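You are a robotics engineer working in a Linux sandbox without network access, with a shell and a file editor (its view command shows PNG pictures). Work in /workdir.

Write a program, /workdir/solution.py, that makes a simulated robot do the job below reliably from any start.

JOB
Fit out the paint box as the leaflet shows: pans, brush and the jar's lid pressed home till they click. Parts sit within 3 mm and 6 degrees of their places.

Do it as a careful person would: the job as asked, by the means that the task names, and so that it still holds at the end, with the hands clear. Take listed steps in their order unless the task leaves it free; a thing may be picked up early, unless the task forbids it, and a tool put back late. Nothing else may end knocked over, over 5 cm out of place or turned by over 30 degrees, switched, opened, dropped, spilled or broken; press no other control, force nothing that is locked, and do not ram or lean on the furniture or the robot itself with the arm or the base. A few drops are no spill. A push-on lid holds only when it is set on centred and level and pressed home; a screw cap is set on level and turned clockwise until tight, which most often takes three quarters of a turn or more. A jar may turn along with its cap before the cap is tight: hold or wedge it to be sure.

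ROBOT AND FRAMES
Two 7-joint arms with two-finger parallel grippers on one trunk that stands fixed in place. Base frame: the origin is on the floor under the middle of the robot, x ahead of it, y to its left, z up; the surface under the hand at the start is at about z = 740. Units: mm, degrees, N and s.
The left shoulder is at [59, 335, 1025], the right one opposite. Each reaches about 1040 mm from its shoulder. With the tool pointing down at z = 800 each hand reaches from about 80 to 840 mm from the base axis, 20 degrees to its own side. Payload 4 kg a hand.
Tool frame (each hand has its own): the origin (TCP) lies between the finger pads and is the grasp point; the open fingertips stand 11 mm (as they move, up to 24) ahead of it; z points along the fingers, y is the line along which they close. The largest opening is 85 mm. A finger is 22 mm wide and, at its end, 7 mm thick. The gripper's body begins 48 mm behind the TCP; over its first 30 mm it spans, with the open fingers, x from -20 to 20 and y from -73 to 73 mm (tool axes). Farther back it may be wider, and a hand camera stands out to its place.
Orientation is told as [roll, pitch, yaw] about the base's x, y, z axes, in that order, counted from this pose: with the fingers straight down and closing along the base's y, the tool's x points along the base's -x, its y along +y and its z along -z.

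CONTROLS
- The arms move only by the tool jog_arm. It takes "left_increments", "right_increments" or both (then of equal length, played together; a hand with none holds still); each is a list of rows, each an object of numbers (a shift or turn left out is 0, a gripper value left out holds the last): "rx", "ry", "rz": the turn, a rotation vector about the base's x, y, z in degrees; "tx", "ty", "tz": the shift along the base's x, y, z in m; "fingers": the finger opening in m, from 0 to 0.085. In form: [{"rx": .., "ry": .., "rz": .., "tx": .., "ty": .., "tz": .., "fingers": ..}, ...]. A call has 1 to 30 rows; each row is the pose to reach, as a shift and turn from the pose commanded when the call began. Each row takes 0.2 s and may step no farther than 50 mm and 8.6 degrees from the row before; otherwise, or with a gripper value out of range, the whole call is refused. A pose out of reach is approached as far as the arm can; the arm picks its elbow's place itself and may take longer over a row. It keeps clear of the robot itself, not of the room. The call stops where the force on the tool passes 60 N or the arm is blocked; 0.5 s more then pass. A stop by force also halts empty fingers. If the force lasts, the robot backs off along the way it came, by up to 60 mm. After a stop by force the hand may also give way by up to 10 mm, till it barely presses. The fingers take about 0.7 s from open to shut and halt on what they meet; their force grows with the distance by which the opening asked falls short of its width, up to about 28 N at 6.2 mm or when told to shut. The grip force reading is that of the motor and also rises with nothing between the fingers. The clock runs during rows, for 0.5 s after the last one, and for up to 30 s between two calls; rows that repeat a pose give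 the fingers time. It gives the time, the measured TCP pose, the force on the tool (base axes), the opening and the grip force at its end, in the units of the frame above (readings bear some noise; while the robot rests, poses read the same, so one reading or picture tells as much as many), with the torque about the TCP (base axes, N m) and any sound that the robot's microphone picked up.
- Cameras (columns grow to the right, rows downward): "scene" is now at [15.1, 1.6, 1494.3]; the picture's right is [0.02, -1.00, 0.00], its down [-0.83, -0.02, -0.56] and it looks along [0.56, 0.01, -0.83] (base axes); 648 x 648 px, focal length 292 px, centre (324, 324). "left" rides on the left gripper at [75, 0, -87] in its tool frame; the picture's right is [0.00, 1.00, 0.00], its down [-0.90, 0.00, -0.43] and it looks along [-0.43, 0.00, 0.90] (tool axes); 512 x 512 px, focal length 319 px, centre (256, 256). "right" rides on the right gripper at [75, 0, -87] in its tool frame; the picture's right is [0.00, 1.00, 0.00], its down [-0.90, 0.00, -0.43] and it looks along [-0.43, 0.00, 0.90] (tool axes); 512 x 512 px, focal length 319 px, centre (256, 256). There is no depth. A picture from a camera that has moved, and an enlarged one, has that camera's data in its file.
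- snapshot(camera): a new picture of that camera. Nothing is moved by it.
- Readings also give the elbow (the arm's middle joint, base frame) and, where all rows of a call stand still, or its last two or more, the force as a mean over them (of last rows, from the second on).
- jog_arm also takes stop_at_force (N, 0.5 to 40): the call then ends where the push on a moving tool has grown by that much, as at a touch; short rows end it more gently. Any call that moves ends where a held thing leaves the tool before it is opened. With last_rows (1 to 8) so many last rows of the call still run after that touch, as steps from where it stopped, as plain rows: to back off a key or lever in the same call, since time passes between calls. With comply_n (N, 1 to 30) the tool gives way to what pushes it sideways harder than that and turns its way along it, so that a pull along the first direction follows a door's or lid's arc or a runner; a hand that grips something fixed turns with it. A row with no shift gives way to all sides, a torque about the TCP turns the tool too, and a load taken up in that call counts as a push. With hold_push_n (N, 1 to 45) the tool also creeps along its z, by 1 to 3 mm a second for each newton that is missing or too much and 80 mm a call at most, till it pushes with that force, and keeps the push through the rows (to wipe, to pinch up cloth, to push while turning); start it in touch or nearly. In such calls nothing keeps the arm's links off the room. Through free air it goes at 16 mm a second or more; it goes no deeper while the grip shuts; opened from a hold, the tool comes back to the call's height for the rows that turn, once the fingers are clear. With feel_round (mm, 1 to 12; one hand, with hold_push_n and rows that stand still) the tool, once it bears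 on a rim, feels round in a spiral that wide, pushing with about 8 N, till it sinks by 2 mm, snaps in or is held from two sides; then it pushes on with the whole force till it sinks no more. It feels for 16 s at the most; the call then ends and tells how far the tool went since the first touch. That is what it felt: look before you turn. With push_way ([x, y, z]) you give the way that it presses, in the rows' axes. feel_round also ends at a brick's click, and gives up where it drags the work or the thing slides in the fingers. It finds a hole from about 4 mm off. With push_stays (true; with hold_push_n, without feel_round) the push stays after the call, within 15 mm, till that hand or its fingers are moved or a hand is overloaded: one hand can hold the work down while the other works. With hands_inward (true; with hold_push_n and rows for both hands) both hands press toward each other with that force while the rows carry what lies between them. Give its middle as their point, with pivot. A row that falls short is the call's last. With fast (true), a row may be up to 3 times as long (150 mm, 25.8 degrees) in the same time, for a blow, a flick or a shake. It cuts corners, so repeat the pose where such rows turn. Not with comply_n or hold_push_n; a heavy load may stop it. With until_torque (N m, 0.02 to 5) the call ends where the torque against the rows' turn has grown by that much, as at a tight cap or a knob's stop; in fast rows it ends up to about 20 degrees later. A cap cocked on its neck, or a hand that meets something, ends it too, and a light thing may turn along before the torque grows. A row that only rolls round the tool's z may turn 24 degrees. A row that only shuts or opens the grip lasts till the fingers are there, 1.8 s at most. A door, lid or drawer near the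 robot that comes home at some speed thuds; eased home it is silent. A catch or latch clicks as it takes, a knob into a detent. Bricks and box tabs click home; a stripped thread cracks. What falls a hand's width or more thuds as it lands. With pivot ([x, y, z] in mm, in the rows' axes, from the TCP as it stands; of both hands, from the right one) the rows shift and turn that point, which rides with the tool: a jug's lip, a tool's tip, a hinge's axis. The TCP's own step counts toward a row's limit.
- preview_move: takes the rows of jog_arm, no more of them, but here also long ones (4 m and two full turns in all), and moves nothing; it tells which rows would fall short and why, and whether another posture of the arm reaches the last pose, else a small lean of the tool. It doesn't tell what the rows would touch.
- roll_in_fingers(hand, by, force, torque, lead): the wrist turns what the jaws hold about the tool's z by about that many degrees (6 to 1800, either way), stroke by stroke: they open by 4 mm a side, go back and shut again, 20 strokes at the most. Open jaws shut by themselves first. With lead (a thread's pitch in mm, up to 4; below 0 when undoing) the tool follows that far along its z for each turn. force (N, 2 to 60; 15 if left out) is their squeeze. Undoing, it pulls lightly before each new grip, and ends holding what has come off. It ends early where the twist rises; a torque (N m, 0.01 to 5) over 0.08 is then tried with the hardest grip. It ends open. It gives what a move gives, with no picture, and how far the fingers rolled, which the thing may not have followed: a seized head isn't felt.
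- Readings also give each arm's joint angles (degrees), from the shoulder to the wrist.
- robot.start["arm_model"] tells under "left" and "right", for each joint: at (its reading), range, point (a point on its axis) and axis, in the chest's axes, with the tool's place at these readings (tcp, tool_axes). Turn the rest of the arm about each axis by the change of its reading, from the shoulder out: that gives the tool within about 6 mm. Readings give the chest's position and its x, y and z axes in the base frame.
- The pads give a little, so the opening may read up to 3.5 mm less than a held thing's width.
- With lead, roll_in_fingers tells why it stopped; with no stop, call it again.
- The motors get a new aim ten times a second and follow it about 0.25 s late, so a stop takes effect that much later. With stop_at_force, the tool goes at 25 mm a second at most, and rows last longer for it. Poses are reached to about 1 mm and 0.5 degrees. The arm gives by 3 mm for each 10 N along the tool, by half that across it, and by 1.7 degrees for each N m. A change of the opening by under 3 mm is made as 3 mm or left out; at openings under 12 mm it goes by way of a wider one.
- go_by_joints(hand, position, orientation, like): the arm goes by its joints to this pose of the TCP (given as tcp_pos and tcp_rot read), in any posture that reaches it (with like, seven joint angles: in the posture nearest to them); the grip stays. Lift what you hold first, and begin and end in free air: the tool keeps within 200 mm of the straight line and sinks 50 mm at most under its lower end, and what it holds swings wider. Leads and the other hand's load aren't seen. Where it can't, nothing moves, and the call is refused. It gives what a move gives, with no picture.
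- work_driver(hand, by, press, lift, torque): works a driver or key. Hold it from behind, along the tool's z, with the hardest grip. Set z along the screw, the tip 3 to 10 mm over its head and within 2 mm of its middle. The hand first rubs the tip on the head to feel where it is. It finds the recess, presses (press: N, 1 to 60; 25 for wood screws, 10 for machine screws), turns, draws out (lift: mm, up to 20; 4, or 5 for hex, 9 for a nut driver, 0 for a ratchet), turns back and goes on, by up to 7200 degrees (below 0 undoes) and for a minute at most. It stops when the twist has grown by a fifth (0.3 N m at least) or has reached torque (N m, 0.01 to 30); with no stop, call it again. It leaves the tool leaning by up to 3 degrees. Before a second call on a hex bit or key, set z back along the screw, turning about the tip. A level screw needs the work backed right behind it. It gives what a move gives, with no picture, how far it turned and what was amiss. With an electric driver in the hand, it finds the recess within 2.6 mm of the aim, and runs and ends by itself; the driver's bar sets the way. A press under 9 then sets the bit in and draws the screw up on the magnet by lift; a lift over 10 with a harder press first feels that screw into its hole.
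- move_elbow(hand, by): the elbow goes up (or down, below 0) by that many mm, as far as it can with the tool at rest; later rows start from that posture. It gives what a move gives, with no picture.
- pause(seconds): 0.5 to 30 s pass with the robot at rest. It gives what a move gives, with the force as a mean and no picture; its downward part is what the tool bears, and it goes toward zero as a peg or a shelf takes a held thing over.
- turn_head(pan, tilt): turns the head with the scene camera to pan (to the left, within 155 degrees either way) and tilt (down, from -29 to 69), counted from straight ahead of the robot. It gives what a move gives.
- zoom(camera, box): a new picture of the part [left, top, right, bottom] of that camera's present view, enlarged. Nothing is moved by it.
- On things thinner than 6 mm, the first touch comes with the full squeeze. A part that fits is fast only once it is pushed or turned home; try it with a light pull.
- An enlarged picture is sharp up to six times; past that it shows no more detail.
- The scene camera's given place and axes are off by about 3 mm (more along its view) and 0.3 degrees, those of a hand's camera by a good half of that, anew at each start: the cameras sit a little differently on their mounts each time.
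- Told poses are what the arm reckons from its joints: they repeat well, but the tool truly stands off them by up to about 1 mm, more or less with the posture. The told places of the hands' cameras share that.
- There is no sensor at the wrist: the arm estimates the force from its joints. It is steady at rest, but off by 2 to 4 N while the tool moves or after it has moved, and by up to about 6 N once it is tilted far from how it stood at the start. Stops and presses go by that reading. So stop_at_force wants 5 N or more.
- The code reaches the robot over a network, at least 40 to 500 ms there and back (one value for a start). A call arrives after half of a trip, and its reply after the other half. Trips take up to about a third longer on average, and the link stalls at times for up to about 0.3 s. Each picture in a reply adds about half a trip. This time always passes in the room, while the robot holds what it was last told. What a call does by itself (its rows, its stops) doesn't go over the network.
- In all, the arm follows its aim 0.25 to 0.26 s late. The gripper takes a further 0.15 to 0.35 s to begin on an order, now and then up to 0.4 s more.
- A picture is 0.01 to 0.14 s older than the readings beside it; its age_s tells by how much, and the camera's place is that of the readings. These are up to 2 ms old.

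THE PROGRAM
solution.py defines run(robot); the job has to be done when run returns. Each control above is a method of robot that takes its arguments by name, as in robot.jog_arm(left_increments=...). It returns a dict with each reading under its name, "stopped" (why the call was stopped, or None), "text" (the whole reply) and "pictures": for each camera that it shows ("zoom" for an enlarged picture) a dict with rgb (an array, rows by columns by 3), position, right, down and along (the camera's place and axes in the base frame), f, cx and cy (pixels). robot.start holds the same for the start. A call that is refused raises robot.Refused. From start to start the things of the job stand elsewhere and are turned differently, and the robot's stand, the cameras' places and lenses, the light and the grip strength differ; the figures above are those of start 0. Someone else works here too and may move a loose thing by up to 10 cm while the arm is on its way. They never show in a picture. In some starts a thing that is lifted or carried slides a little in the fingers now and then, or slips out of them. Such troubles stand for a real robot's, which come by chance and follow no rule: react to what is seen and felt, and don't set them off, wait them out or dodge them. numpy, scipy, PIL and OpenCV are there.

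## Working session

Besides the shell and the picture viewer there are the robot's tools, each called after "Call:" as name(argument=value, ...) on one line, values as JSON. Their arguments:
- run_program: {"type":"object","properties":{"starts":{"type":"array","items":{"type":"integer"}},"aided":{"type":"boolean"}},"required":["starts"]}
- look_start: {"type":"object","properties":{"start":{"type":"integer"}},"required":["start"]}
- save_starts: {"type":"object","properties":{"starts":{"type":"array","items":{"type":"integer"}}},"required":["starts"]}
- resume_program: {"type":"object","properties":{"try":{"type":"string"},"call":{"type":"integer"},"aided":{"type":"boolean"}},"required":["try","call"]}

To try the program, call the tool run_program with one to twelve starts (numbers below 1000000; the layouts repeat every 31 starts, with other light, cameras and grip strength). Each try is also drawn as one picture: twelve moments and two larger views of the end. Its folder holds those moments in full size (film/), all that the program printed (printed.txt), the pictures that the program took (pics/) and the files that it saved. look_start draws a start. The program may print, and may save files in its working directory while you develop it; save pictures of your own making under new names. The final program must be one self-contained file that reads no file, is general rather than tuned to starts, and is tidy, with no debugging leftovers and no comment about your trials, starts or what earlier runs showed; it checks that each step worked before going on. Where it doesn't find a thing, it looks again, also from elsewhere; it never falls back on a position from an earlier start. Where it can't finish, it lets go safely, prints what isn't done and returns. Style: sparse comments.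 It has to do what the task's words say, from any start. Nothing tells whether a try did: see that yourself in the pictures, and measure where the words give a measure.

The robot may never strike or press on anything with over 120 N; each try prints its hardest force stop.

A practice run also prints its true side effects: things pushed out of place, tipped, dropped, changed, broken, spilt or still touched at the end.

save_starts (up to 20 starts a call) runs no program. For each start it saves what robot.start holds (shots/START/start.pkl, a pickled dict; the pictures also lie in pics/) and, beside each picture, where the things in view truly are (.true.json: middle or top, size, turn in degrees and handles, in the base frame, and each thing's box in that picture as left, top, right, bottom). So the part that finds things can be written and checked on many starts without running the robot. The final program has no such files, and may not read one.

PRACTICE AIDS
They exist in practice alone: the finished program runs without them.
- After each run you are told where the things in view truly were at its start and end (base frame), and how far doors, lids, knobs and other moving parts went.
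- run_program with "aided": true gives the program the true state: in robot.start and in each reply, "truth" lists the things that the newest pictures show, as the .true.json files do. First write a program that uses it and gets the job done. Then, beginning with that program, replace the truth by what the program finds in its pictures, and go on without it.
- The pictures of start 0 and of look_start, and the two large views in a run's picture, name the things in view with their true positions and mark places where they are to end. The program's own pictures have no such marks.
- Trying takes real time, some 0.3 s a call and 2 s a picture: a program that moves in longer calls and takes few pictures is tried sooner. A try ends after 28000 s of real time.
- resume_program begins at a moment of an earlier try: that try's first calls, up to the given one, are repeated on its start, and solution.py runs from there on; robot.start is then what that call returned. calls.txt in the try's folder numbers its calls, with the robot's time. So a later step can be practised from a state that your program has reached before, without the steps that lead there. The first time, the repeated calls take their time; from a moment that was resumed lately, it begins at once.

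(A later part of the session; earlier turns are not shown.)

```bash
cd /workdir && cat src/b_vision.py src/c_models.py
```

```text
# ---------------------------------------------------------------- pictures and edge fitting

class Trouble(Exception):
    """A step didn't work."""


class NotSeen(Trouble):
    pass


class View:
    def __init__(self, picture, mount=np.eye(4), white=1.0):
        self.rgb = (picture["rgb"] / white).astype(np.float32)
        self.told = shift(*picture["position"])
        axes = np.column_stack([picture[k] for k in ("right", "down", "along")])
        self.told[:3, :3] = Rotation.from_matrix(axes).as_matrix()
        self.pose = self.told @ mount
        self.eye = self.pose[:3, 3]
        self.f, self.centre = picture["f"], np.array([picture["cx"], picture["cy"]]) - 0.5

    def project(self, points):
        local = apply(inv(self.pose), points)
        return local[..., :2] / local[..., 2:].clip(1) * self.f + self.centre

    def onto(self, pixels, plane):
        """Where pixels lie in the xy plane of a frame, in that frame."""
        camera = inv(plane) @ self.pose
        rays = np.insert((np.asarray(pixels, float) - self.centre) / self.f, 2, 1, axis=-1) @ camera[:3, :3].T
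        return camera[:3, 3] - rays * camera[2, 3] / rays[..., 2:]

    def inside(self, pixels, margin=2):
        return ((pixels > margin) & (pixels < len(self.rgb) - 1 - margin)).all(-1)

    def sample(self, pixels):
        x, y = np.float32(pixels[..., 0]), np.float32(pixels[..., 1])
        return cv2.remap(self.rgb, x, y, cv2.INTER_LINEAR, borderMode=cv2.BORDER_REPLICATE)


GREY, BLUE, PAINT = (1 / 3, 1 / 3, 1 / 3), (0, 0, 1), (0, 0, 0)
UP = (0, 0, 1)
ANY = (0, 0, 0)


def edge(a, b, faces=UP, inner=ANY, tint=GREY, gap=1.5):
    """Samples of a straight edge, as rows of point, direction, faces, inner and tint.

    The edge shows where the direction `faces` points to the camera. Its signal is tint . rgb,
    which is higher on the side of `inner`, or changes either way if that is ANY.
    """
    a, b = np.array(a, float), np.array(b, float)
    count = max(2, int(norm(b - a) / gap))
    return np.array([[a + (b - a) * t, (b - a) / norm(b - a), faces, inner, tint]
                     for t in (np.arange(count) + 0.5) / count])


def ring(radius, z, y=0.0, faces=None, sign=0, tint=GREY, count=60):
    rows = []
    for a in np.arange(count) * 2 * math.pi / count:
        out = np.array([math.cos(a), math.sin(a), 0])
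        rows.append([radius * out + (0, y, z), np.cross(UP, out), UP if faces is None else faces * out,
                     -sign * out, tint])
    return np.array(rows)


def outline(hx, hy, z, faces=None, sign=0, tint=GREY, corner=3.0, gap=1.5):
    """The four sides of a rectangle; faces is 1 or -1 for sides that show from without or within."""
    rows = []
    for out, far, half in (((1, 0, 0), hx, hy), ((-1, 0, 0), hx, hy), ((0, 1, 0), hy, hx), ((0, -1, 0), hy, hx)):
        out = np.array(out, float)
        middle, along = far * out + (0, 0, z), np.cross(UP, out) * (half - corner)
        rows.append(edge(middle - along, middle + along, UP if faces is None else faces * out, -sign * out, tint, gap))
    return np.concatenate(rows)


def rounded(hx, hy, z, radius):
    """Points round the corners of a level rectangle."""
    angles = np.radians(np.arange(7.5, 360, 15))
    out = np.column_stack([np.cos(angles), np.sin(angles), 0 * angles])
    return np.sign(out) * (hx - radius, hy - radius, 0) + radius * out + (0, 0, z)


def silhouette(view, pose, body):
    """The edges that bound a convex body, given by its points, in a picture."""
    hull = body[cv2.convexHull(np.float32(view.project(apply(pose, body))), returnPoints=False).ravel()]
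    return np.concatenate([edge(a, b, apply(inv(pose), view.eye)) for a, b in zip(hull, np.roll(hull, 1, 0))
                           if norm(b - a) > 5])


def carried(edges, pose):
    edges = edges.copy()
    edges[:, :4] = edges[:, :4] @ pose[:3, :3].T
    edges[:, 0] += pose[:3, 3]
    return edges


class EdgeScan:
    """The picture's gradients across those edges of a model that show at a pose."""

    def __init__(self, view, edges, pose, solids, blockers, span):
        eye = apply(inv(pose), view.eye)
        edges = edges[((eye - edges[:, 0]) * edges[:, 2]).sum(1) > 0]
        edges = edges[view.inside(view.project(apply(pose, edges[:, 0])), 4)]
        for solid in solids:
            edges = edges[~solid.hides(edges[:, 0], eye, -0.3)]
        for solid in blockers:
            edges = edges[~solid.hides(apply(pose, edges[:, 0]), view.eye, 1.5)]
        if len(edges) < 20:
            raise NotSeen("too few edges show")
        self.points, along, _, inner, tint = edges.transpose(1, 0, 2)
        self.pixels = view.project(apply(pose, self.points))

        def motion(step):
            return view.project(apply(pose, self.points + step)) - self.pixels

        tangent = motion(0.1 * along)
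        tangent /= norm(tangent, axis=1, keepdims=True)
        self.normal = tangent[:, ::-1] * (1, -1)
        self.jacobian = np.column_stack([(motion(apply(twist(0.01 * e), self.points) - self.points) * self.normal).sum(1)
                                         for e in np.eye(6)]) * 100
        self.scale = view.f / np.median(norm(self.points - eye, axis=1))
        self.offsets = np.arange(-(reach := math.ceil(span * self.scale) + 4), reach + 0.1, 0.5)
        line = self.pixels[:, None] + self.normal[:, None] * self.offsets[:, None]
        rgb = sum(view.sample(line + k * tangent[:, None]) for k in (-1.5, 0, 1.5)) / 3
        slope = 2 * ndimage.gaussian_filter1d((rgb * tint[:, None]).sum(2), 2, order=1, mode="nearest")
        slope /= ndimage.uniform_filter1d(rgb.mean(2), 17) + 15
        sign = np.sign((motion(0.1 * inner) * self.normal).sum(1))[:, None] * inner.any(1)[:, None]
        self.slope = np.where(sign == 0, abs(slope), (sign * slope).clip(0))

    def search(self, steps):
        """The twist among steps that lays most of the model on edges, and its score."""
        some = np.linspace(0, len(self.slope) - 1, min(160, len(self.slope))).astype(int)
        strength = self.slope[some] / (self.slope[some] + 0.03)
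        strength = ndimage.maximum_filter1d(strength, 1 + 2 * round(0.8 * self.scale))
        scores = np.zeros(len(steps))
        for row, jacobian in zip(strength, self.jacobian[some]):
            scores += row.take((steps @ (2 * jacobian) + (0.5 - 2 * self.offsets[0])).astype(int), mode="clip")
        return steps[scores.argmax()], scores.max() / len(some)

    def nearest(self, width):
        """Each sample's offset to the likeliest edge within about width pixels, and its weight."""
        left, mid, right = self.slope[:, :-2], self.slope[:, 1:-1], self.slope[:, 2:]
        likely = (mid > left) * (mid >= right) * mid / (mid + 0.1) * np.exp(-0.5 * (self.offsets[1:-1] / width) ** 2)
        rows, best = np.arange(len(mid)), likely.argmax(1)
        a, b, c = left[rows, best], mid[rows, best], right[rows, best]
        offset = self.offsets[best + 1] + (0.25 * (a - c) / (a - 2 * b + c - 1e-9)).clip(-0.5, 0.5)
        return offset, (likely.max(1) > 1e-3) * b ** 2 / (b ** 2 + 0.015 ** 2)


def grid(*reaches):
    """Twists on a grid, from (reach, step) for each of the six freedoms or 0 for a fixed one."""
    axes = [np.arange(-r[0], r[0] + 1e-6, r[1]) if r else [0.0] for r in reaches]
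    return np.stack(np.meshgrid(*axes), -1).reshape(-1, 6)


def refine(view, edges, pose, sigma, solids=(), blockers=(), prior=None, spans=(1.5, 1.0, 0.6, 0.4, 0.3)):
    """Fits a model's edges to a picture; gives the pose and the share of them that were found."""
    prior = pose if prior is None else prior
    stiffness = np.diag(1 / np.square(sigma))
    for span in spans:
        scan = EdgeScan(view, edges, pose, solids, blockers, 2 * span)
        width = max(span * scan.scale, 1.2)
        offset, weight = scan.nearest(width)
        away, step = untwist(inv(prior) @ pose), np.zeros(6)
        for soft in np.geomspace(2 * width, max(0.7, 0.4 * width), 6):
            w = weight / (1 + ((offset - scan.jacobian @ step) / soft) ** 2) ** 2 * min(1, 60 / len(weight))
            a = scan.jacobian.T * w
            step = np.linalg.solve(a @ scan.jacobian + stiffness, a @ offset - stiffness @ away)
        pose = pose @ twist(step)
    miss = (offset - scan.jacobian @ step) / max(0.9, 0.22 * scan.scale)
    return pose, np.mean((weight > 0.3) / (1 + miss ** 4))




# ---------------------------------------------------------------- the things of the job

# The box's frame: origin under its middle, x towards the row of cells, y to the first cell.
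BOARD_Z, TABLE_Z = 746.0, 740.0
FLOOR = 4.0
CELLS = [(42.1, (3.5 - i) * 32.8) for i in range(8)]
JAR_POCKET, DISH_POCKET = (-25.5, -94.3), (-15.5, 61.6)
CLIPS = [(-56.0, 6.0), (-56.0, 70.0)]


def box_model():
    edges, solids = [], [cuboid((-72, 72), (-138, 138), (0, FLOOR))]

    def wall(xs, ys, top, sides, bright=1):
        solid = cuboid(xs, ys, (0, top))
        solids.append(solid)
        low, high = np.array(solid.low), np.array(solid.high)
        across = int(np.argmin((high - low)[:2]))
        inset = 2 * np.eye(3)[1 - across]
        for side in sides:
            a, b = low + inset, high - inset
            a[across] = b[across] = (high if side > 0 else low)[across]
            out = side * np.eye(3)[across]
            edges.append(edge((*a[:2], top), (*b[:2], top), UP if bright > 0 else -out, -bright * out, gap=4))
            edges.append(edge((*a[:2], 5), (*b[:2], 5), out, out, gap=4))

    for x, y in CELLS:
        wall((x - 26.9, x - 22.94), (y - 14.5, y + 14.5), 10, (-1, 1))
        wall((x + 22.94, x + 26.9), (y - 14.5, y + 14.5), 10, (-1,))
    for i in range(9):
        y = (i - 4) * 32.8
        wall((19.2, 65), (y - 1.93, y + 1.93), 10, (1,) if i == 0 else (-1,) if i == 8 else (-1, 1))
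    for (x, y), hx, hy, top in ((JAR_POCKET, 21.35, 21.35, 14.3), (DISH_POCKET, 24.5, 60.3, 10.1)):
        for s in (-1, 1):
            wall((x - hx, x + hx), (y + s * hy, y + s * (hy + 2.9)), top, (-1, 1))
            for t in (-1, 1):
                wall((x + t * hx, x + t * (hx + 2.9)), (y + s * 12, y + s * (hy + 2.9)), top, (-1, 1))
    wall((-72, -68.8), (-135, 135), 8.2, (1,), -1)
    for s in (-1, 1):
        wall((-68, 14), (s * 134.9, s * 138), 8.2, (-s,), -1)
    solids += [cuboid((x - 6, x + 6), (y - 3, y + 3), (0, 14)) for x, y in CLIPS]
    return np.concatenate(edges), solids


BOX_EDGES, BOX_SOLIDS = box_model()
BOARD = cuboid((-180, 140), (-380, 380), (-6, 0))
BOX_LEDGE = cuboid((-76, 76), (-142, 142), (0, 4.3))
CORNER_STOPS = [cuboid((56 * s, 83 * s), (122 * t, 149 * t), (0, 6)) for s in (-1, 1) for t in (-1, 1)]
BRUSH_RESTS = [cuboid((-116, -96), (y - 5, y + 5), (0, 13)) for y in (-228, -292)]

# The leaflet's frame: origin amid the row of pans in its view from above, on the leaning sheet.
SWATCH_PITCH, SWATCH_HEIGHT = 14.6, 55.5
LEAFLET = Solid(turn(y=28.8), (-3, -78, -65), (40, 348, 243))
SHEET = apply(LEAFLET.pose, [(0, -75, -62), (0, 345, -62), (0, 345, 240), (0, -75, 240)])
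LEAFLET_EDGES = np.concatenate([edge(a, b, (-1, 0, 1), SHEET.mean(0) - (a + b) / 2, BLUE, 10)
                                for a, b in zip(SHEET, np.roll(SHEET, 1, 0))])


@dataclass(eq=False)
class Kind:
    """A sort of part. Its origin is on top of the gripped body; in the box the fingers close along its x."""
    edges: np.ndarray
    solids: list
    patch: tuple  # half sizes of the face that it is spotted by, and the gap to the background
    search: np.ndarray  # twists tried on a rough pose
    sigma: tuple  # how far a fit may stray from it
    height: float  # of the origin over the foot
    symmetry: float  # the least turn that leaves it alike
    widths: tuple  # along x and, if it can be held so, along y
    dip: float  # how far under the origin the fingertips go
    sink: float  # from first meeting its place to home
    clicks: bool
    core: tuple = ()  # solids that hide its own edges
    quarters: int = 0  # turns about its x that bring a tipped part upright
    body: np.ndarray = None  # points on a tipped part


def brush_edges():
    rows = [edge((-1.2, 80, 0), (1.2, 80, 0), UP, (0, -1, 0), PAINT, 0.3)]
    profile = [(79, 1.7), (60, 2.75), (50, 3.1), (40, 3.3), (20, 3.4), (-38, 3.4)]
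    for s in (-1, 1):
        rows += [edge((s * r0, y0, 0), (s * r1, y1, 0), UP, (-s, 0, 0), PAINT, 3)
                 for (y0, r0), (y1, r1) in zip(profile, profile[1:])]
        rows.append(edge((s * 3.2, -42, 0), (s * 3.1, -60, 0), UP, (-s, 0, 0), BLUE, 3))
    rows.append(edge((-1.5, -40, 3.2), (1.5, -40, 3.2), UP, (0, 1, 0), PAINT, 0.35))
    rows.append(edge((-1.5, -61.7, 2.9), (1.5, -61.7, 2.9), UP, (0, 1, 0), BLUE, 0.35))
    return np.concatenate(rows)


PAN = Kind(
    edges=np.concatenate([outline(21.2, 12.72, 0, 1, 1, PAINT), outline(20.95, 12.47, -0.97, -1, 1, PAINT),
                          outline(22.5, 13.97, -0.05, -1, 1, BLUE, gap=2), outline(22.4, 13.9, 0, 1, 1, gap=2),
                          outline(21.3, 12.73, -14, 1, gap=3)]),
    solids=[cuboid((-22.5, 22.5), (-14, 14), (-14, 0))], patch=(19, 10.5, 4),
    search=grid((6, 1), (6, 1), (6, 6), 0, 0, (12, 3)), sigma=(9, 9, 6, 10, 10, 12),
    height=14, symmetry=180, widths=(45, 28), dip=7, sink=6, clicks=True)
BRUSH = Kind(
    edges=brush_edges(), solids=[cuboid((-3.5, 3.5), (-80, 80), (-3.5, 3.5))], patch=(2.5, 55, 3),
    search=grid((4, 0.7), (10, 1), (6, 3), 0, 0, (4, 0.5)), sigma=(5, 8, 4, 1, 0.01, 5),
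    height=3.5, symmetry=360, widths=(7,), dip=3.5, sink=6, clicks=True)
DISH = Kind(
    edges=np.concatenate([outline(23.95, 60, 0, -1, 1, BLUE, gap=3), outline(23.65, 59.7, 0, 1, 1, gap=3),
                          outline(23.65, 59.65, -16, 1, gap=4), *(ring(17.43, 0, y, count=36) for y in (-38, 0, 38))]),
    solids=[cuboid((-24, 24), (-60, 60), (-16, 0))], patch=(21, 56, 6),
    search=grid((7.5, 1.25), (7.5, 1.25), (6, 3), 0, 0, (4, 1)), sigma=(6, 6, 6, 5, 5, 5),
    height=16, symmetry=180, widths=(48,), dip=7.5, sink=6, clicks=False)
JAR = Kind(
    edges=np.concatenate([ring(11.96, 10.07, sign=-1), ring(14.1, 10.07, count=30), outline(21, 21, 0, -1, gap=2),
                          outline(20.4, 20.4, 0.27, 1, 1, gap=2), outline(20.6, 20.6, -28, 1, corner=5, gap=3)]),
    solids=[cuboid((-21, 21), (-21, 21), (-28, 0)), cuboid((-11, 11), (-11, 11), (0, 10))], patch=(17, 17, 20),
    search=grid((12, 1.2), (12, 1.2), (6, 3), 0, 0, (9, 3)), sigma=(6, 6, 6, 4, 4, 8),
    height=28, symmetry=90, widths=(42,), dip=13, sink=10, clicks=False,
    core=(cuboid((-19, 19), (-19, 19), (-27, -1)), cuboid((-10, 10), (-10, 10), (-1, 9))))
LID = Kind(
    edges=np.concatenate([ring(18, -0.3, faces=-1, sign=1, tint=BLUE, count=80),
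                          ring(18.05, 0.1, faces=1, sign=1, count=80), ring(17.95, -12.8, faces=1)]),
    solids=[cuboid((-x, x), (-y, y), (-12.8, 0)) for x, y in ((17.5, 9), (14, 14), (9, 17.5))], patch=(12, 12, 8),
    search=grid((7, 1), (7, 1), (6, 3), 0, 0, 0), sigma=(6, 6, 6, 10, 10, 0.01),
    height=12.8, symmetry=15, widths=(36,), dip=9, sink=7.5, clicks=True)
PAN_PAINT = ~PAN.edges[:, 4].any(1)
BRUSH_HUE, JAR_HUE = 358, 203


def tipped_pan(quarters, half_width, height):
    body = np.concatenate([rounded(22.5, 14.05, 7, 1.7), rounded(21.66, 13.1, -5.9, 1.7), rounded(21, 12.45, -6.85, 1.1)])
    return replace(PAN, edges=outline(22, half_width - 0.5, 0), patch=(19, half_width - 2, 12), height=height,
                   solids=[cuboid((-22.5, 22.5), (-half_width, half_width), (-height, 0))],
                   symmetry=360 // quarters, widths=(45, 2 * half_width), dip=min(height / 2, 12),
                   quarters=quarters, body=apply(shift(z=-height / 2) @ turn(x=-90 * quarters), body))


PAN_ON_SIDE, PAN_UPSIDE_DOWN = tipped_pan(1, 7, 28), tipped_pan(2, 14, 14)  # on its side, the paint faces +y
PAN_LIES = PAN, PAN_ON_SIDE, PAN_UPSIDE_DOWN


@cache
def tinted(kind, hue):
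    """A kind's edges, with those marked PAINT responding to a hue."""
    edges = kind.edges.copy()
    if hue is not None:
        colour = cv2.cvtColor(np.float32([[[hue, 1, 1]]]), cv2.COLOR_HSV2RGB)[0, 0]
        edges[~edges[:, 4].any(1), 4] = (colour - colour.mean()) / norm(colour - colour.mean())
    return edges


@dataclass(eq=False)
class Part:
    name: str
    kind: Kind
    home: np.ndarray  # in the box's frame
    hue: float = None
    pose: np.ndarray = None
    astray: bool = False  # it fell or got lost, and may have tipped over
    pressed: bool = False  # with the fingertips, since it was last held
    clicked: bool = False
    seated: bool = False

    @property
    def tipped(self):
        return self.kind.quarters > 0

    @property
    def white(self):
        return self.hue is None or self.tipped

    @property
    def edges(self):
        return tinted(self.kind, self.hue)

    def solids(self, pose=None):
        pose = self.pose if pose is None else pose
        return [] if pose is None else [solid.moved(pose) for solid in self.kind.solids]


def parts_in_order(hues):
    pans = [Part(f"pan {i + 1}", PAN, shift(*cell, FLOOR + PAN.height), hue)
            for i, (cell, hue) in enumerate(zip(CELLS, hues))]
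    return pans + [Part("brush", BRUSH, shift(*np.mean(CLIPS, axis=0), 11.7), BRUSH_HUE),
                   Part("mixing dish", DISH, shift(*DISH_POCKET, FLOOR + DISH.height)),
                   Part("jar", JAR, shift(*JAR_POCKET, FLOOR + JAR.height), JAR_HUE),
                   Part("lid", LID, shift(*JAR_POCKET, 47.3))]
```

```bash
cd /workdir && cat src/d_find.py src/e_arm.py
```

```text
# ---------------------------------------------------------------- finding things

class Plan:
    """A picture laid flat on the level plane through a point; what blockers hide is blank."""

    def __init__(self, view, middle, reach, blockers=(), step=2.0):
        self.step = step
        span = np.arange(-reach, reach, step)
        self.points = np.stack(np.meshgrid(span, span, [0.0], indexing="ij"), -1)[:, :, 0] + middle
        pixels = view.project(self.points)
        self.shown = view.inside(pixels)
        for solid in blockers:
            self.shown[self.shown] = ~solid.hides(self.points[self.shown], view.eye, 1)
        if not self.shown.any():
            raise NotSeen("the place is out of view")
        self.rgb = view.sample(pixels)
        self.hue, self.saturation, _ = cv2.split(cv2.cvtColor(self.rgb, cv2.COLOR_RGB2HSV))

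    def likeness(self, hue):
        if hue is None:
            light = np.log(self.rgb[..., 2] + 10)
            return np.where(self.shown, light, np.median(light[self.shown]))
        return self.shown * self.saturation * np.exp(-0.5 * (wrap(self.hue - hue) / 9) ** 2)

    def match(self, signal, groups, yaws, count=3):
        """The poses, best first, at which the first group of rectangles outshines each other group."""
        size = len(signal)

        def mean(image, x, y, hx, hy):
            blurred = cv2.blur(image, (2 * int(hy / self.step) + 1, 2 * int(hx / self.step) + 1))
            return np.roll(blurred, (-round(x / self.step), -round(y / self.step)), (0, 1))

        scores = []
        for yaw in yaws:
            m = cv2.getRotationMatrix2D((size / 2, size / 2), -float(yaw), 1)
            turned = cv2.warpAffine(np.float32(signal), m, (size, size), borderMode=cv2.BORDER_REPLICATE)
            means = [sum(mean(turned, *rectangle) for rectangle in group) / len(group) for group in groups]
            scores.append(cv2.warpAffine(means[0] - np.max(means[1:], axis=0), m, (size, size),
                                         flags=cv2.WARP_INVERSE_MAP | cv2.INTER_LINEAR))
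        return self.peaks(scores, yaws, count)

    def peaks(self, scores, yaws, count):
        best = np.max(scores, axis=0) * self.shown
        peaks = np.argwhere((best == ndimage.maximum_filter(best, round(40 / self.step))) & (best > 0.08))
        peaks = sorted(map(tuple, peaks), key=lambda p: -best[p])[:count]
        return [(shift(*self.points[p]) @ turn(z=yaws[np.argmax([s[p] for s in scores])]), best[p]) for p in peaks]

    def patches(self, hue, hx, hy, gap):
        sides = [[side] for s in (-1, 1) for side in ((s * (hx + gap + 3), 0, 3, hy), (0, s * (hy + gap + 3), hx, 3))]
        yaws = np.linspace(0, 180, round(max(hx, hy) ** 0.5 * 6), endpoint=False) if hx != hy else [0, 45]
        return self.match(self.likeness(hue), [[(0, 0, hx, hy)]] + sides, yaws)

    def outlines(self, edges, yaws):
        """The poses at which level edges run best along the picture's, however faint those are."""
        dx, dy = np.gradient(ndimage.gaussian_filter(np.log(self.rgb.mean(2) + 10), 0.6))
        # Squared, a direction and its opposite are the same number.
        runs = -(dx + 1j * dy) ** 2 / (dx ** 2 + dy ** 2 + 0.01 ** 2) * self.shown
        scores = []
        for yaw in yaws:
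            points, along = carried(edges, turn(z=yaw))[:, :2, :2].transpose(1, 0, 2)
            cells = np.round(points / self.step).astype(int)
            scores.append(sum((np.roll(runs, -cell, (0, 1)) * complex(a, -b) ** 2).real
                              for cell, (a, b) in zip(cells, along)) / len(edges))
        return self.peaks(scores, yaws, 2)


def fit_box(view, guess, blockers, reach, sigma=(5, 5, 5, 1, 1, 1), contents=()):
    edges = np.concatenate([BOX_EDGES] + [carried(part.edges[PAN_PAINT][::2], part.home)
                                          for part in contents if part.kind is PAN])
    solids = BOX_SOLIDS + [solid for part in contents for solid in part.solids(shift(z=-1) @ part.home)]
    steps = grid((reach, 1), (reach, 1), (min(reach // 3, 4) * 1.5, 1.5), 0, 0, (min(reach // 3, 3), 0.5))
    step, _ = EdgeScan(view, edges, guess, solids, blockers, reach + 8).search(steps)
    pose, share = refine(view, edges, guess @ twist(step), sigma, solids, blockers, guess)
    if share < 0.35:
        raise NotSeen("the box doesn't show")
    return pose, share


def find_box(view, middle):
    fits = []
    for guess, _ in Plan(view, (*middle, BOARD_Z + 8), 600, step=4).patches(None, 62, 128, 8):
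        for flip in (0, 180):
            with suppress(NotSeen):
                fits.append(fit_box(view, guess @ shift(z=-8) @ turn(z=flip), (), 12))
    if not fits:
        raise NotSeen("the box isn't found")
    return max(fits, key=lambda fit: fit[1])[0]


def white_of(view, box):
    """The colour of the box's bare floor, scaled to a mean of one."""
    pixels = view.project(apply(box, list(itertools.product(range(-55, 10, 8), range(-60, -8, 8), [FLOOR]))))
    if not view.inside(pixels).any():
        raise NotSeen("the box's floor is out of view")
    colour = np.median(view.sample(pixels[view.inside(pixels)][None])[0], axis=0)
    return colour / colour.mean()


def read_leaflet(view, box):
    """Finds the leaflet by the row of pans in its view from above; gives its pose and their hues."""
    middles = (3.5 - np.arange(8)) * SWATCH_PITCH
    groups = [[(0, y, 7, 4) for y in middles], [(0, y + SWATCH_PITCH / 2, 7, 1) for y in middles],
              [(24, 0, 3, 55)], [(-24, 0, 3, 55)]]
    plan = Plan(view, (*apply(box, (190, 0, 0))[:2], TABLE_Z + SWATCH_HEIGHT), 400, step=1.4)
    for row, _ in plan.match(plan.saturation * plan.shown, groups, yaw_of(box) + np.arange(-12, 13, 2)):
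        spots = apply(row, [[(x, y + dy, 0) for x in range(-6, 7, 2) for dy in (-2, 0, 2)] for y in middles])
        colours = np.median(view.sample(view.project(spots)), axis=1)
        hues, saturation, _ = cv2.cvtColor(colours[None], cv2.COLOR_RGB2HSV)[0].T
        if saturation.min() > 0.3 and np.sort(abs(wrap(hues - hues[:, None])))[:, 1].min() > 12:
            scan = EdgeScan(view, LEAFLET_EDGES, row, (), (), 60)
            step, _ = scan.search(grid((12, 2), (12, 2), 0, 0, 0, (9, 0.5)))
            return refine(view, LEAFLET_EDGES, row @ twist(step), (9, 9, 3, 0.2, 1, 3), spans=(6, 3, 2))[0], hues.tolist()
    raise NotSeen("the leaflet can't be read")


def coloured(view, pose, y, z):
    """Whether a picture shows a colour along the x of a pose, at this y and z."""
    colour = np.median(view.sample(view.project(apply(pose, [[(x, y, z) for x in range(-8, 9)]])))[0], axis=0)
    return np.ptp(colour) > 0.3 * colour.max()


def fit_tipped(view, part, pose, blockers, sigma):
    kind, paint = part.kind, np.empty((0, 5, 3))
    if kind is PAN_ON_SIDE:
        pose = pose @ turn(z=180 * (apply(inv(pose), view.eye)[1] < 0))
        if coloured(view, pose, 6, -14):
            paint = carried(tinted(PAN, part.hue)[PAN_PAINT], shift(0, 7, -14) @ turn(x=-90))
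        else:
            pose = pose @ turn(z=180)
    edges = paint if len(paint) else silhouette(view, pose, kind.body)
    pose = pose @ twist(EdgeScan(view, edges, pose, (), blockers, 16).search(kind.search)[0])
    pose, _ = refine(view, edges, pose, sigma, (), blockers, spans=(2.5, 1.5, 1))
    edges = np.concatenate([paint, silhouette(view, pose, kind.body)])
    pose, share = refine(view, edges, pose, sigma, (), blockers, spans=(0.4, 0.4, 0.3))
    body = apply(pose, kind.body)
    if (coloured(view, pose, 0, 0) or not view.inside(view.project(body)).all()
            or not TABLE_Z - 4 < body[:, 2].min() < BOARD_Z + 24 or tilt_of(pose) > 45):
        raise NotSeen("that is no tipped pan")
    return pose, share if len(paint) else share ** 2  # a bare silhouette is easily mistaken


def fit_part(view, part, guess, blockers, sigma):
    """Fits a lying part's pose near a guess; gives it and the share of its edges that were found."""
    kind, edges = part.kind, part.edges
    if part.tipped:
        return fit_tipped(view, part, guess, blockers, sigma)
    pose = guess @ twist(EdgeScan(view, edges, guess, kind.core, blockers, 16).search(kind.search)[0])
    if kind is PAN:
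        pose, _ = refine(view, edges[PAN_PAINT], pose, sigma, (), blockers, spans=(4, 2.5, 1.5, 1))
        return refine(view, edges, pose, sigma, (), blockers, guess, spans=(0.8, 0.5, 0.4, 0.3))
    return refine(view, edges, pose, sigma, kind.core, blockers, guess, spans=(2.5, 1.5, 1.0, 0.6, 0.4, 0.3))


def best_fit(view, part, guesses, blockers, sigma):
    best = None, 0.0
    for guess in guesses:
        with suppress(NotSeen):
            best = max(best, fit_part(view, part, guess, blockers, sigma), key=lambda fit: fit[1])
        if best[1] > 0.85:
            break
    return best


def find_part(view, part, middle, reach, blockers):
    """Where a part lies, taken as level, and a score for that."""
    kind, found = part.kind, []
    plan = Plan(view, (*middle, BOARD_Z + (9 if kind is BRUSH else kind.height - 1)), reach, blockers)
    for spot, score in plan.patches(None if part.white else part.hue, *kind.patch):
        if kind is BRUSH:
            guesses = [spot @ turn(z=a) @ shift(y=-y) for y in (10, 25) for a in (0, 180)]
        else:
            guesses = [spot @ turn(z=a) for a in (range(0, 90, 18) if kind is JAR else [0])]
        pose, share = best_fit(view, part, guesses, blockers, np.minimum(kind.sigma, (20, 20, 1, 1, 1, 20)))
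        if pose is not None:
            found.append((score * (share ** 2 if part.hue is None else (1 + share) / 2), pose))
    score, pose = max(found, key=lambda item: item[0], default=(0, None))
    if score < 0.17:
        raise NotSeen(f"{part.name} isn't seen")
    return pose, score


def fit_closely(view, part, rough, blockers):
    """A part's pose in all six freedoms, from an enlarged picture."""
    if part.kind is BRUSH:
        tilts = [flip @ turn(x=pitch) for pitch in (0, 8, -8) for flip in (turn(), shift(y=40) @ turn(z=180))]
    else:
        tilts = [turn()] + [turn(z=a) @ turn(x=13) @ turn(z=-a) for a in range(0, 360, 60)]
    ray = view.eye - rough[:3, 3]
    guesses = [shift(*(rise * ray / ray[2])) @ rough @ tilt for tilt in tilts for rise in (0, 12, 24, 36)]
    return best_fit(view, part, guesses, blockers, part.kind.sigma)


def find_outline(view, part, middle, reach, blockers):
    """Where a part lies on or among things of its own colour."""
    kind, spots = part.kind, []
    top = kind.edges[abs(kind.edges[:, 0, 2]) < 1]
    yaws = [0] if kind is LID else np.arange(0, 180, 4)
    for rise in (2, 10, 18, 34):
        plan = Plan(view, (*middle, BOARD_Z + kind.height + rise), reach, blockers, 1.5)
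        spots += plan.outlines(top[::max(1, len(top) // 60)], yaws)
    for spot, score in sorted(spots, key=lambda item: -item[1]):
        if score > 0.5 and (fit := fit_closely(view, part, spot, blockers))[1] > 0.72:
            return fit[0]
    raise NotSeen(f"{part.name} isn't seen")


def fit_held(view, part, hand, load, blockers):
    """A held part's pose in the hand. It can only slide and swivel between the pads."""
    edges = carried(part.edges, load)
    core = [solid.moved(load) for solid in part.kind.core]
    best, merit = None, 0.45
    for swivel in (0, -12, 12, -24, 24):
        with suppress(NotSeen):
            guess = hand @ shift(z=-15) @ turn(y=swivel) @ shift(z=15)
            scan = EdgeScan(view, edges, guess, core, blockers, 16)
            pose = guess @ twist(scan.search(grid((8, 0.8), (0.8, 0.8), (6, 1), 0, (6, 2), (1, 1)))[0])
            pose, share = refine(view, edges, pose, (5, 0.7, 5, 1, 4, 1), core, blockers, hand)
            share -= abs(untwist(inv(hand) @ pose)[4]) / 120
            if share > merit:
                best, merit = pose, share
        if merit > 0.8:
            break
    if best is None:
        raise NotSeen(f"{part.name} doesn't show in the hand")
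    return inv(hand) @ best @ load, merit


def mount_from(sightings):
    """A hand camera's mounting error and the box's pose, from (view, the box as fitted in it)."""
    def misfit(v):
        box = shift(v[6], v[7], BOARD_Z) @ turn(z=v[8])
        errors = [untwist(inv(box) @ view.told @ twist(v[:6]) @ inv(view.pose) @ seen) for view, seen in sightings]
        return np.r_[np.ravel(np.divide(errors, (0.4, 0.4, 0.4, 0.1, 0.1, 0.1))), v[:6] / (1.5, 1.5, 2, 0.2, 0.2, 0.2)]

    first = sightings[0][1]
    v = least_squares(misfit, np.r_[np.zeros(6), first[:2, 3], yaw_of(first)]).x
    if abs(misfit(v)).max() > 5:
        raise NotSeen("the views of the box disagree")
    return twist(v[:6]), shift(v[6], v[7], BOARD_Z) @ turn(z=v[8])


# ---------------------------------------------------------------- the robot

# A hand's frame: origin at the TCP, z back along the fingers, y the way they close, the camera towards -x.
WRIST = 309.5
REACH = 724.0
PAD = 11.0
HAND_CAMERA = cuboid((-92, -45), (-24, 24), (72, 115))


def fingertip(opening):
    return 11 + 57.15 * (math.sqrt(1 - (opening / 114.3 - 0.0932) ** 2) - 0.7598)


def hand_solids(opening):
    tip, half = -fingertip(opening), opening / 2
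    solids = [cuboid((-20, 20), (-73, 73), (48, 78)), cuboid((-45, 45), (-50, 50), (78, 200))]
    for s in (-1, 1):
        solids += [cuboid((-PAD, PAD), (s * half, s * (half + 8)), (tip, tip + 20)),
                   cuboid((-14, 14), (s * half, s * (half + 17)), (tip + 20, tip + 38)),
                   cuboid((-20, 20), (s * half, s * (half + 31)), (tip + 38, 48))]
    return solids


@cache
def hand_points(opening):
    return np.concatenate([solid.skin(5 if solid.low[2] < -5 else 20) for solid in hand_solids(opening) + [HAND_CAMERA]])


@dataclass
class Grip:
    pose: np.ndarray  # of the hand in the part's frame
    width: float
    cost: float
    fits_box: bool


@cache
def grips(kind, depth=1.0, aside=0.0):
    """The ways to hold a kind of part, with the hand leaning about the line along which it closes.

    depth is the share of the usual dip, aside the share of the way from the part's middle to its end.
    """
    found, dip = [], depth * kind.dip
    for across, width in enumerate(kind.widths):
        for yaw, lean in itertools.product(range(0, 360, np.clip(kind.symmetry, 30, 180)), range(-32, 33, 4)):
            slope = math.tan(math.radians(abs(lean)))
            if dip < 9 * slope:
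                continue
            # The patch where pad and part overlap is centred on the point of the grip.
            length = min(2 * PAD, dip / (slope + 1e-9))
            rest = dip - length * slope
            side, corner = math.copysign(1, lean), length * (dip + 2 * rest) / (3 * (dip + rest))
            along = turn(z=90 * (1 - across)) @ shift(aside * kind.solids[0].high[1 - across])
            pose = (along @ turn(z=yaw) @ shift(side * corner, 0, -dip) @ turn(y=lean)
                    @ shift(-side * PAD, 0, fingertip(width)))
            found.append(Grip(pose, width, abs(lean) / 2, not across and abs(lean) <= 20))
    return found


def rolling_hand(half_width, half_height, grip_width):
    """The hand, about a block's middle, that can roll it a quarter turn about x with its fingertips off the ground."""
    tips = shift(0, max(9.8 - half_width, -7), max(9.8 - half_height, -7))
    return tips @ turn(z=90) @ turn(y=45) @ shift(z=fingertip(grip_width))


class Link:
    """The robot's controls and its newest readings."""

    def __init__(self, robot):
        self.robot, self.readings = robot, dict(robot.start)
        self.latched = False  # the part in work was heard to click home
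        self.loosened = False  # another one was heard to come loose

    def call(self, control, **arguments):
        try:
            reply = getattr(self.robot, control)(**arguments)
        except self.robot.Refused as why:
            raise Trouble(f"{control} was refused: {why}") from None
        self.readings.update(reply)
        heard = str(reply.get("heard"))
        self.loosened |= "pop" in heard and not self.latched
        self.latched = "snap" in heard or "click" in heard or (self.latched and "pop" not in heard)
        return reply


class Camera:
    def __init__(self, link, name):
        self.link, self.name, self.mount, self.white = link, name, np.eye(4), 1.0
        self.whole = View(link.robot.start["pictures"][name])

    def snapshot(self):
        self.whole = View(self.link.call("snapshot", camera=self.name)["pictures"][self.name], self.mount, self.white)
        return self.whole

    def zoom(self, points):
        """An enlarged picture that holds these points, as they would show in the last whole one."""
        pixels, full = self.whole.project(points), len(self.whole.rgb)
        size = int(np.clip(np.ptp(pixels, axis=0).max(), full / 5, full))
        left, top = (int(u) for u in ((pixels.min(0) + pixels.max(0) - size) / 2).clip(0, full - size))
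        reply = self.link.call("zoom", camera=self.name, box=[left, top, left + size, top + size])
        return View(reply["pictures"]["zoom"], self.mount, self.white)


class Arm:
    def __init__(self, link, side):
        self.link, self.side, self.sign = link, side, 1 if side == "left" else -1
        self.shoulder = np.add(link.readings["chest position"], (59, self.sign * 335, 0))
        self.rest = shift(420, self.sign * 500, 950) @ turn(z=self.sign * 90)
        self.camera = Camera(link, side)
        self.lens = inv(self.pose) @ self.camera.whole.told
        self.held, self.load = None, None  # the part in the fingers and its pose in the hand

    def reading(self, name):
        return self.link.readings[f"{self.side}_{name}"]

    @property
    def pose(self):
        pose = shift(*self.reading("tcp_pos"))
        pose[:3, :3] = Rotation.from_euler("xyz", self.reading("tcp_rot"), degrees=True).as_matrix()
        return pose

    def solids(self):
        return [solid.moved(self.pose) for solid in hand_solids(self.reading("opening") + 2)]

    def zoom(self, points):
        return self.camera.zoom(apply(self.camera.whole.told @ inv(self.pose @ self.lens), points))

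    def yaw(self, pose):
        """A pose's yaw, counted the way round that the last joint can turn."""
        return self.sign * ((self.sign * yaw_of(pose) + 40) % 360 - 40)

    def strain(self, pose, reach=REACH):
        """How near the arm is to its limits at a pose; infinite beyond them."""
        wrist = pose[:3, 3] + WRIST * pose[:3, 2] - self.shoulder
        length = norm(wrist)
        roll = self.sign * (self.yaw(pose) - math.degrees(math.atan2(wrist[1], wrist[0])))
        if not (300 < length < reach and 15 < roll < 260 and pose[2, 2] > 0.7):
            return math.inf
        return max(0, length - 700) / 4 + max(0, abs(roll - 135) - 80) / 8

    def aimed(self, point, yaw, height):
        """A pose over a point, leaning towards the shoulder as far as it must to reach."""
        way = point[:2] - self.shoulder[:2]
        axis = np.array([way[1], -way[0]]) / norm(way)
        for lean in range(0, 44, 4):
            pose = shift(*point) @ turn(*(lean * axis)) @ turn(z=yaw) @ shift(z=height)
            if self.strain(pose, REACH - 10) < math.inf:
                return pose
        raise Trouble(f"the {self.side} hand can't look there")

    def between(self, start, goal, step):
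        """Poses from start to goal, at most step mm and 7 degrees apart."""
        a, b = (np.r_[untwist(p @ turn(z=-self.yaw(p))), self.yaw(p)] for p in (start, goal))
        count = math.ceil(max(norm((b - a)[:3]) / step, (norm((b - a)[3:6]) + abs(b[6] - a[6])) / 7, 1))
        return [twist(v[:6]) @ turn(z=v[6]) for v in np.linspace(a, b, count + 1)[1:]]

    def jog(self, poses, opening=None, **options):
        start, rows = self.pose, []
        for pose in poses:
            step = np.r_[(pose - start)[:3, 3] / 1000, untwist(pose @ inv(start))[3:]]
            rows.append(dict(zip(("tx", "ty", "tz", "rx", "ry", "rz"), step.tolist())))
            if opening is not None:
                rows[-1]["fingers"] = opening / 1000
        reply = self.link.call("jog_arm", **{f"{self.side}_increments": rows}, **options)
        if self.held and (self.reading("opening") < min(self.held.kind.widths) - 4.5
                          or "left the tool" in str(reply["stopped"])):
            self.held.pose, self.held.astray, self.held = self.pose @ self.load, True, None
            raise Trouble("the part slipped out of the fingers")
        return reply["stopped"]

    def move(self, *goals, opening=None):
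        """Goes through free air by way of these poses."""
        poses = []
        for start, goal in zip((self.pose, *goals), goals):
            poses += self.between(start, goal, 35) + [goal]
        for first in range(0, len(poses) - 1, 22):
            some = poses[:-1][first:first + 22]
            stopped = self.jog(some, opening)
            if stopped or norm((self.pose - some[-1])[:3, 3]) > 12:
                raise Trouble(f"the {self.side} arm didn't get there ({stopped or 'out of reach'})")

    def feel(self, goal, force, step=1.5):
        """Goes towards a pose till the push has grown by force; tells whether it met something."""
        step = max(step, norm((goal - self.pose)[:3, 3]) / 28)
        if self.jog(self.between(self.pose, goal, step), stop_at_force=force):
            return True
        short = (self.pose - goal)[:3, 3]
        if norm(short) > 2:
            self.jog([shift(*short) @ self.pose])  # rows count from the aim, so this eases the push
        return norm(short) > 2

    def fingers(self, opening):
        self.jog([self.pose], opening)

    def straighten(self):
        """Takes the resting pose, in the posture that the reach checks assume."""
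        self.link.call("go_by_joints", hand=self.side, position=self.rest[:3, 3].tolist(),
                       orientation=[0, 0, self.sign * 90], like=[-40, 20, -20, 103, 8, 59, 107])
```

```bash
cd /workdir && sed -n 1,310p src/f_job.py
```

```text
# ---------------------------------------------------------------- the job

TABLE = cuboid((-1000, 2000), (-2000, 2000), (0, TABLE_Z))
STANDOFF = 45.0


def alike(kind, pose):
    """The poses in which a part looks as it does in this one."""
    return [pose @ turn(z=a) for a in np.arange(0, 360, kind.symmetry)]


def around(pose, kind, margin):
    return np.concatenate([Solid(pose, np.subtract(s.low, (margin, margin, 2)), np.add(s.high, (margin, margin, 2))).skin(500)
                           for s in kind.solids])


@dataclass
class Pick:
    arm: Arm
    grip: Grip
    opening: float
    spot: np.ndarray = None  # where the part is set down to be taken anew; None if it goes straight home


class Job:
    def __init__(self, robot):
        self.link = Link(robot)
        self.arms = [Arm(self.link, "left"), Arm(self.link, "right")]
        self.scene = Camera(self.link, "scene")
        self.berth = None  # where the box stands, give or take its play
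        self.box, self.leaflet, self.parts = None, None, []

    # ------------------------------------------------------------ what stands where

    def fixtures(self):
        solids = BOX_SOLIDS + [BOX_LEDGE] + CORNER_STOPS + BRUSH_RESTS
        return [solid.moved(self.berth) for solid in solids] + [LEAFLET.moved(self.leaflet)]

    def ground(self):
        return [TABLE.moved(shift(z=-3)), BOARD.moved(self.berth @ shift(z=-3))]

    def others(self, part):
        return [solid for other in self.parts if other is not part for solid in other.solids()]

    def neighbours(self, part):
        return [solid for other in self.parts if other is not part and other.seated for solid in other.solids()]

    def obstacles(self, part):
        return self.ground() + self.fixtures() + self.others(part)

    def blockers(self, part):
        """What may hide a part, or pass for it."""
        solids = [LEAFLET.moved(self.leaflet)] + [solid for arm in self.arms for solid in arm.solids()]
        if part.kind is LID or part.tipped:
            solids += [solid for other in self.parts if other.hue is None and other.name != part.name
                       for solid in other.solids()]
        return solids

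    def miss(self, part, pose):
        """How far a pose is from the part's home, as a twist there."""
        home = self.box @ part.home
        return min((untwist(inv(home) @ same) for same in alike(part.kind, pose)), key=lambda v: abs(v[5]))

    def in_place(self, part, proud):
        miss = self.miss(part, part.pose)
        return (not part.tipped and norm(miss[:2]) < 2.5 and -2.5 < miss[2] < proud
                and abs(miss[5]) < 4 and norm(miss[3:5]) < 3 * proud)

    # ------------------------------------------------------------ moving about

    def travel(self, arm, goal, opening=None):
        """Goes to a pose by the lowest clear way, so that what slips has not far to fall."""
        points = hand_points(5 * math.ceil(max(opening or 0, arm.reading("opening")) / 5))
        if arm.held:
            points = np.concatenate([points] + [solid.skin(6) for solid in arm.held.solids(arm.load)])
        solids, start = self.obstacles(arm.held), arm.pose

        def raised(pose, height):
            return shift(z=max(0, BOARD_Z + height - apply(pose, points)[:, 2].min())) @ pose

        for back, height in itertools.product((0, 80, 160), (28, 36, 45, 55, 70, 100, 140)):
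            route = [raised(start, height), raised(goal, height)]
            if back:
                route[1:1] = [shift(x=-back) @ pose for pose in route]
            poses = [pose for a, b in zip(route, route[1:]) for pose in arm.between(a, b, 10)]
            if all(arm.strain(pose, REACH + 14) < math.inf and clearance(apply(pose, points), solids, 9) > 8
                   for pose in poses):
                arm.move(*[pose for pose in route if norm(pose - start) > 1 and norm(pose - goal) > 1], goal, opening=opening)
                return
        raise Trouble(f"the {arm.side} hand finds no clear way")

    def park(self, arm):
        if norm((arm.pose - arm.rest)[:3, 3]) > 20:
            self.travel(arm, arm.rest, 85)

    def use(self, arm):
        self.park(self.arms[1 - self.arms.index(arm)])

    # ------------------------------------------------------------ looking

    def begin(self):
        for arm in self.arms:
            arm.straighten()
        for tilt in (48, 40, 56):
            with suppress(NotSeen):
                self.link.call("turn_head", pan=0, tilt=tilt)
                self.scene.snapshot()
                view = self.scene.zoom([(660, -380, BOARD_Z), (660, 380, BOARD_Z)])
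                self.box = find_box(view, (630, 0))
                self.scene.white = white_of(view, self.box)
                view = self.scene.zoom(apply(self.box, [(160, -290, 0), (160, 290, 0), (300, 0, 270)]))
                self.leaflet, hues = read_leaflet(view, self.box)
                break
        else:
            raise NotSeen("the box or its leaflet isn't found")
        rough = self.box
        self.berth = shift(*rough[:2, 3], BOARD_Z) @ turn(z=yaw_of(rough))
        for arm in self.arms:
            self.calibrate(arm)
        error = shift(*(self.box - rough)[:2, 3])
        self.scene.mount = inv(view.told) @ error @ view.told
        self.leaflet = error @ self.leaflet
        self.parts = parts_in_order(hues)
        self.survey()

    def calibrate(self, arm):
        """Finds the hand camera's mounting error and colour cast from views of the box."""
        self.use(arm)
        for yaws in ((30, 170), (60, 150), (45, 110, 180)):
            with suppress(NotSeen):
                sightings = []
                for yaw in yaws:
                    point = apply(self.box, (30 * math.cos(math.radians(yaw)), 50 * arm.sign, 0))
                    self.travel(arm, arm.aimed(point, yaw * arm.sign, 120), 85)
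                    view = arm.camera.snapshot()
                    seen, _ = fit_box(view, self.box, arm.solids(), 15)
                    sightings.append((view, fit_box(view, seen, arm.solids(), 4)[0]))
                white = white_of(*sightings[0])
                arm.camera.mount, self.box = mount_from(sightings)
                arm.camera.white, self.berth = white, self.box
                return
        raise NotSeen(f"the {arm.side} camera doesn't find the box")

    def spot(self, view, part, middle, reach):
        """Where a part shows by its colour; a white one doesn't show so in the white box."""
        box = [BOX_SOLIDS[0].moved(self.box @ shift(z=part.kind.height - 3))] if part.white else []
        return find_part(view, part, middle, reach, self.blockers(part) + box)

    def sightings(self, view, part, middle, reach):
        """Copies of a part as it seems to lie in a picture, the likelier first."""
        kinds = PAN_LIES if part.astray and part.kind in PAN_LIES else [part.kind]
        trials = [replace(part, kind=kind) for kind in kinds]
        for trial in trials:
            with suppress(NotSeen):
                yield replace(trial, pose=self.spot(view, trial, middle, reach)[0])
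        for trial in trials:
            if trial.white:
                with suppress(NotSeen):
                    yield replace(trial, pose=find_outline(view, trial, middle, min(reach, 200), self.blockers(trial)))

    def survey(self):
        """Looks for all loose parts with the head camera."""
        for arm in self.arms:
            self.park(arm)
        views = [(self.scene.zoom([(630, y - 360, BOARD_Z), (630, y + 360, BOARD_Z)]), (630, y)) for y in (-290, 290)]
        for part in self.parts:
            if not part.seated:
                part.kind, found = PAN if part.tipped else part.kind, []
                for view, middle in views:
                    with suppress(NotSeen):
                        found.append(self.spot(view, part, middle, 450))
                part.pose = max(found, key=lambda item: item[1], default=[None])[0]

    def look_over(self, arm, part, point, yaw, height):
        """Looks for a part from above a point, and notes the parts that lie near it."""
        self.travel(arm, arm.aimed(point, yaw, height))
        view = arm.camera.snapshot()
        for seen in self.sightings(view, part, point[:2], 30 + height):
            if seen.tipped:
                seen.pose, share = fit_closely(arm.zoom(around(seen.pose, seen.kind, 14)), seen, seen.pose, arm.solids())
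            if not seen.tipped or share > 0.75:
                break
        else:
            raise NotSeen(f"{part.name} isn't seen")
        part.kind, part.pose = seen.kind, seen.pose
        for other in self.parts:
            if other is not part and not other.seated and other.pose is not None and apart(other.pose, part.pose) < 100:
                with suppress(NotSeen):
                    other.pose, _ = self.spot(view, other, other.pose[:2, 3], 100)

    def locate(self, part):
        """Finds a part with a hand camera, where it was last seen or else anywhere; gives that arm."""
        for again in (False, True):
            if again or part.pose is None:
                self.survey()
            if part.pose is None:
                break
            point, (arm, yaw) = part.pose[:3, 3], self.viewpoint(part)
            self.use(arm)
            for height in (130, 220):
                with suppress(NotSeen):
                    self.look_over(arm, part, point, yaw, height)
                    return arm
                yaw = arm.sign * (60 if abs(yaw) > 110 else 150)
        part.astray = True
        for arm, x, y in itertools.product(self.arms, (480, 700), (80, 300, 520)):
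            self.use(arm)
            with suppress(NotSeen):
                self.look_over(arm, part, np.array([x, arm.sign * y, BOARD_Z]), arm.sign * 100, 220)
                return arm
        raise NotSeen(f"{part.name} isn't found")

    def viewpoint(self, part):
        if not part.tipped and (pick := self.straight_home(part, part.pose, self.obstacles(part))):
            return pick.arm, pick.arm.yaw(part.pose @ pick.grip.pose)
        arm = self.arms[int(part.pose[1, 3] < 0)]
        return arm, arm.sign * 90

    def look_closely(self, arm, part):
        view, blockers = arm.zoom(around(part.pose, part.kind, 14)), arm.solids() + self.neighbours(part)
        fits = []
        for trial in itertools.chain([part], self.sightings(view, part, part.pose[:2, 3], 100)):
            fits.append((*fit_closely(view, trial, trial.pose, blockers), trial.kind))
            if fits[-1][1] > 0.7:
                break
        pose, share, kind = max(fits, key=lambda fit: fit[1])
        if share < 0.6:
            raise NotSeen(f"{part.name} isn't where it was")
        part.kind, part.pose = kind, min(alike(kind, pose), key=lambda same: norm(same - part.pose))
        miss = self.miss(part, pose)
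        if part.kind is BRUSH and abs(miss[0]) < 3 and 2.5 < abs(miss[1]) < 45 and miss[2] < 0 and abs(miss[5]) < 3:
            part.pose = self.box @ part.home @ shift(y=miss[1])  # its clips tell its height better than a picture
        part.clicked = self.link.latched
        part.seated = self.in_place(part, 2) and (part.clicked or not part.kind.clicks)

    def look_at_load(self, arm):
        view = arm.zoom(around(arm.pose @ arm.load, arm.held.kind, 10))
        load, _ = fit_held(view, arm.held, arm.pose, arm.load, arm.solids())
        if norm(untwist(inv(arm.load) @ load) / (1, 1, 1.5, 2, 2, 2)) > 1.3:
            arm.load = load

    def look_at_box(self, arm):
        contents = [part for part in self.parts if part.seated]
        blockers = arm.solids() + [solid for part in self.parts if not part.seated
                                   for solid in part.solids(arm.pose @ arm.load if part is arm.held else None)]
        with suppress(NotSeen):  # its stops hold it within about a millimetre
            self.box, _ = fit_box(arm.camera.snapshot(), self.berth, blockers, 3, (1.5, 1.5, 0.3, 0.1, 0.1, 0.3), contents)
        for part in contents:
            part.pose = self.box @ part.home

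    def inspect(self):
        """Looks into the box with the head camera; what doesn't show at home no longer counts as seated."""
        for arm in self.arms:
            self.park(arm)
        view = self.scene.zoom(apply(self.berth, [(0, -160, 0), (0, 160, 0)]))
        contents = [part for part in self.parts if part.seated]
        box, _ = fit_box(view, self.berth, (), 6, (4, 4, 0.3, 0.1, 0.1, 0.5), contents)
        for part in reversed(contents):
            if part.kind is JAR and any(other.kind is LID and other.seated for other in contents):
                continue  # hidden by the lid that it bears
            pose, share = best_fit(view, part, [box @ part.home], self.neighbours(part), (3, 3, 0.5, 1, 1, 3))
            part.seated = share > 0.5 and apart(pose, box @ part.home) < 3

    # ------------------------------------------------------------ choosing a grip

    def picks(self, pose, choices):
        """The grips that each arm can reach on a part at a pose, easiest first."""
        found = []
        for arm, grip in itertools.product(self.arms, choices):
            hand = pose @ grip.pose
            cost = arm.strain(hand) + arm.strain(hand @ shift(z=STANDOFF), REACH + 10) / 4 + grip.cost
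            if cost < math.inf:
                cost += min(norm((hand @ shift(z=STANDOFF) - arm.pose)[:3] * (30, 30, 30, 1)) / 8, 4)
                found.append((cost + tilt_of(hand) / 8, arm, grip))
        return sorted(found, key=lambda item: item[0])

    def opening_for(self, hand, grip, solids):
        """The widest opening with which the fingers pass round a part, if there is one."""
        for room, least in ((16, 2), (10, 2), (6, 0.7)):
            points = hand_points(grip.width + room)
            if all(clearance(apply(hand @ shift(z=z), points), solids, 4) > least for z in (0, 15, 30)):
                return grip.width + room

    def homeward(self, part, arm, load, reach=REACH + 8):
        """The easiest pose of the hand that puts a part home, and its cost."""
        hands = [home @ inv(load) for home in alike(part.kind, self.box @ part.home)]
        costs = [arm.strain(hand, reach) + abs(arm.yaw(hand) - arm.sign * 90) / 20 for hand in hands]
        return hands[int(np.argmin(costs))], min(costs)

    def straight_home(self, part, pose, solids):
        ranked = [(cost + self.homeward(part, arm, inv(grip.pose), REACH)[1], arm, grip)
                  for cost, arm, grip in self.picks(pose, grips(part.kind)) if grip.fits_box]
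        for cost, arm, grip in sorted(ranked, key=lambda item: item[0])[:50]:
            if cost < math.inf and (opening := self.opening_for(pose @ grip.pose, grip, solids)):
                return Pick(arm, grip, opening)

    def for_rolling(self, part, pose, solids):
        """The pick with which a tipped part can be rolled upright on open ground."""
        kind, found = part.kind, []
        skin = np.concatenate([solid.skin(10) for solid in part.solids(pose)])
        if tilt_of(pose) > 9 or clearance(skin, self.fixtures() + self.others(part)) < 12:
            return None
        middle, hand = shift(z=-kind.height / 2), rolling_hand(kind.solids[0].high[1], kind.height / 2, kind.widths[0])
        for arm, same in itertools.product(self.arms, alike(kind, level(pose))):
            hands = [same @ middle @ turn(x=angle) @ hand for angle in (0, 45, 90)]
            hands[1:] = [shift(z=rise) @ later for rise, later in zip((8, kind.solids[0].high[1] - kind.height / 2), hands[1:])]
            cost = sum(arm.strain(each @ shift(z=z), REACH + z / 4) for each in hands for z in (0, STANDOFF))
            if cost < 20:
```

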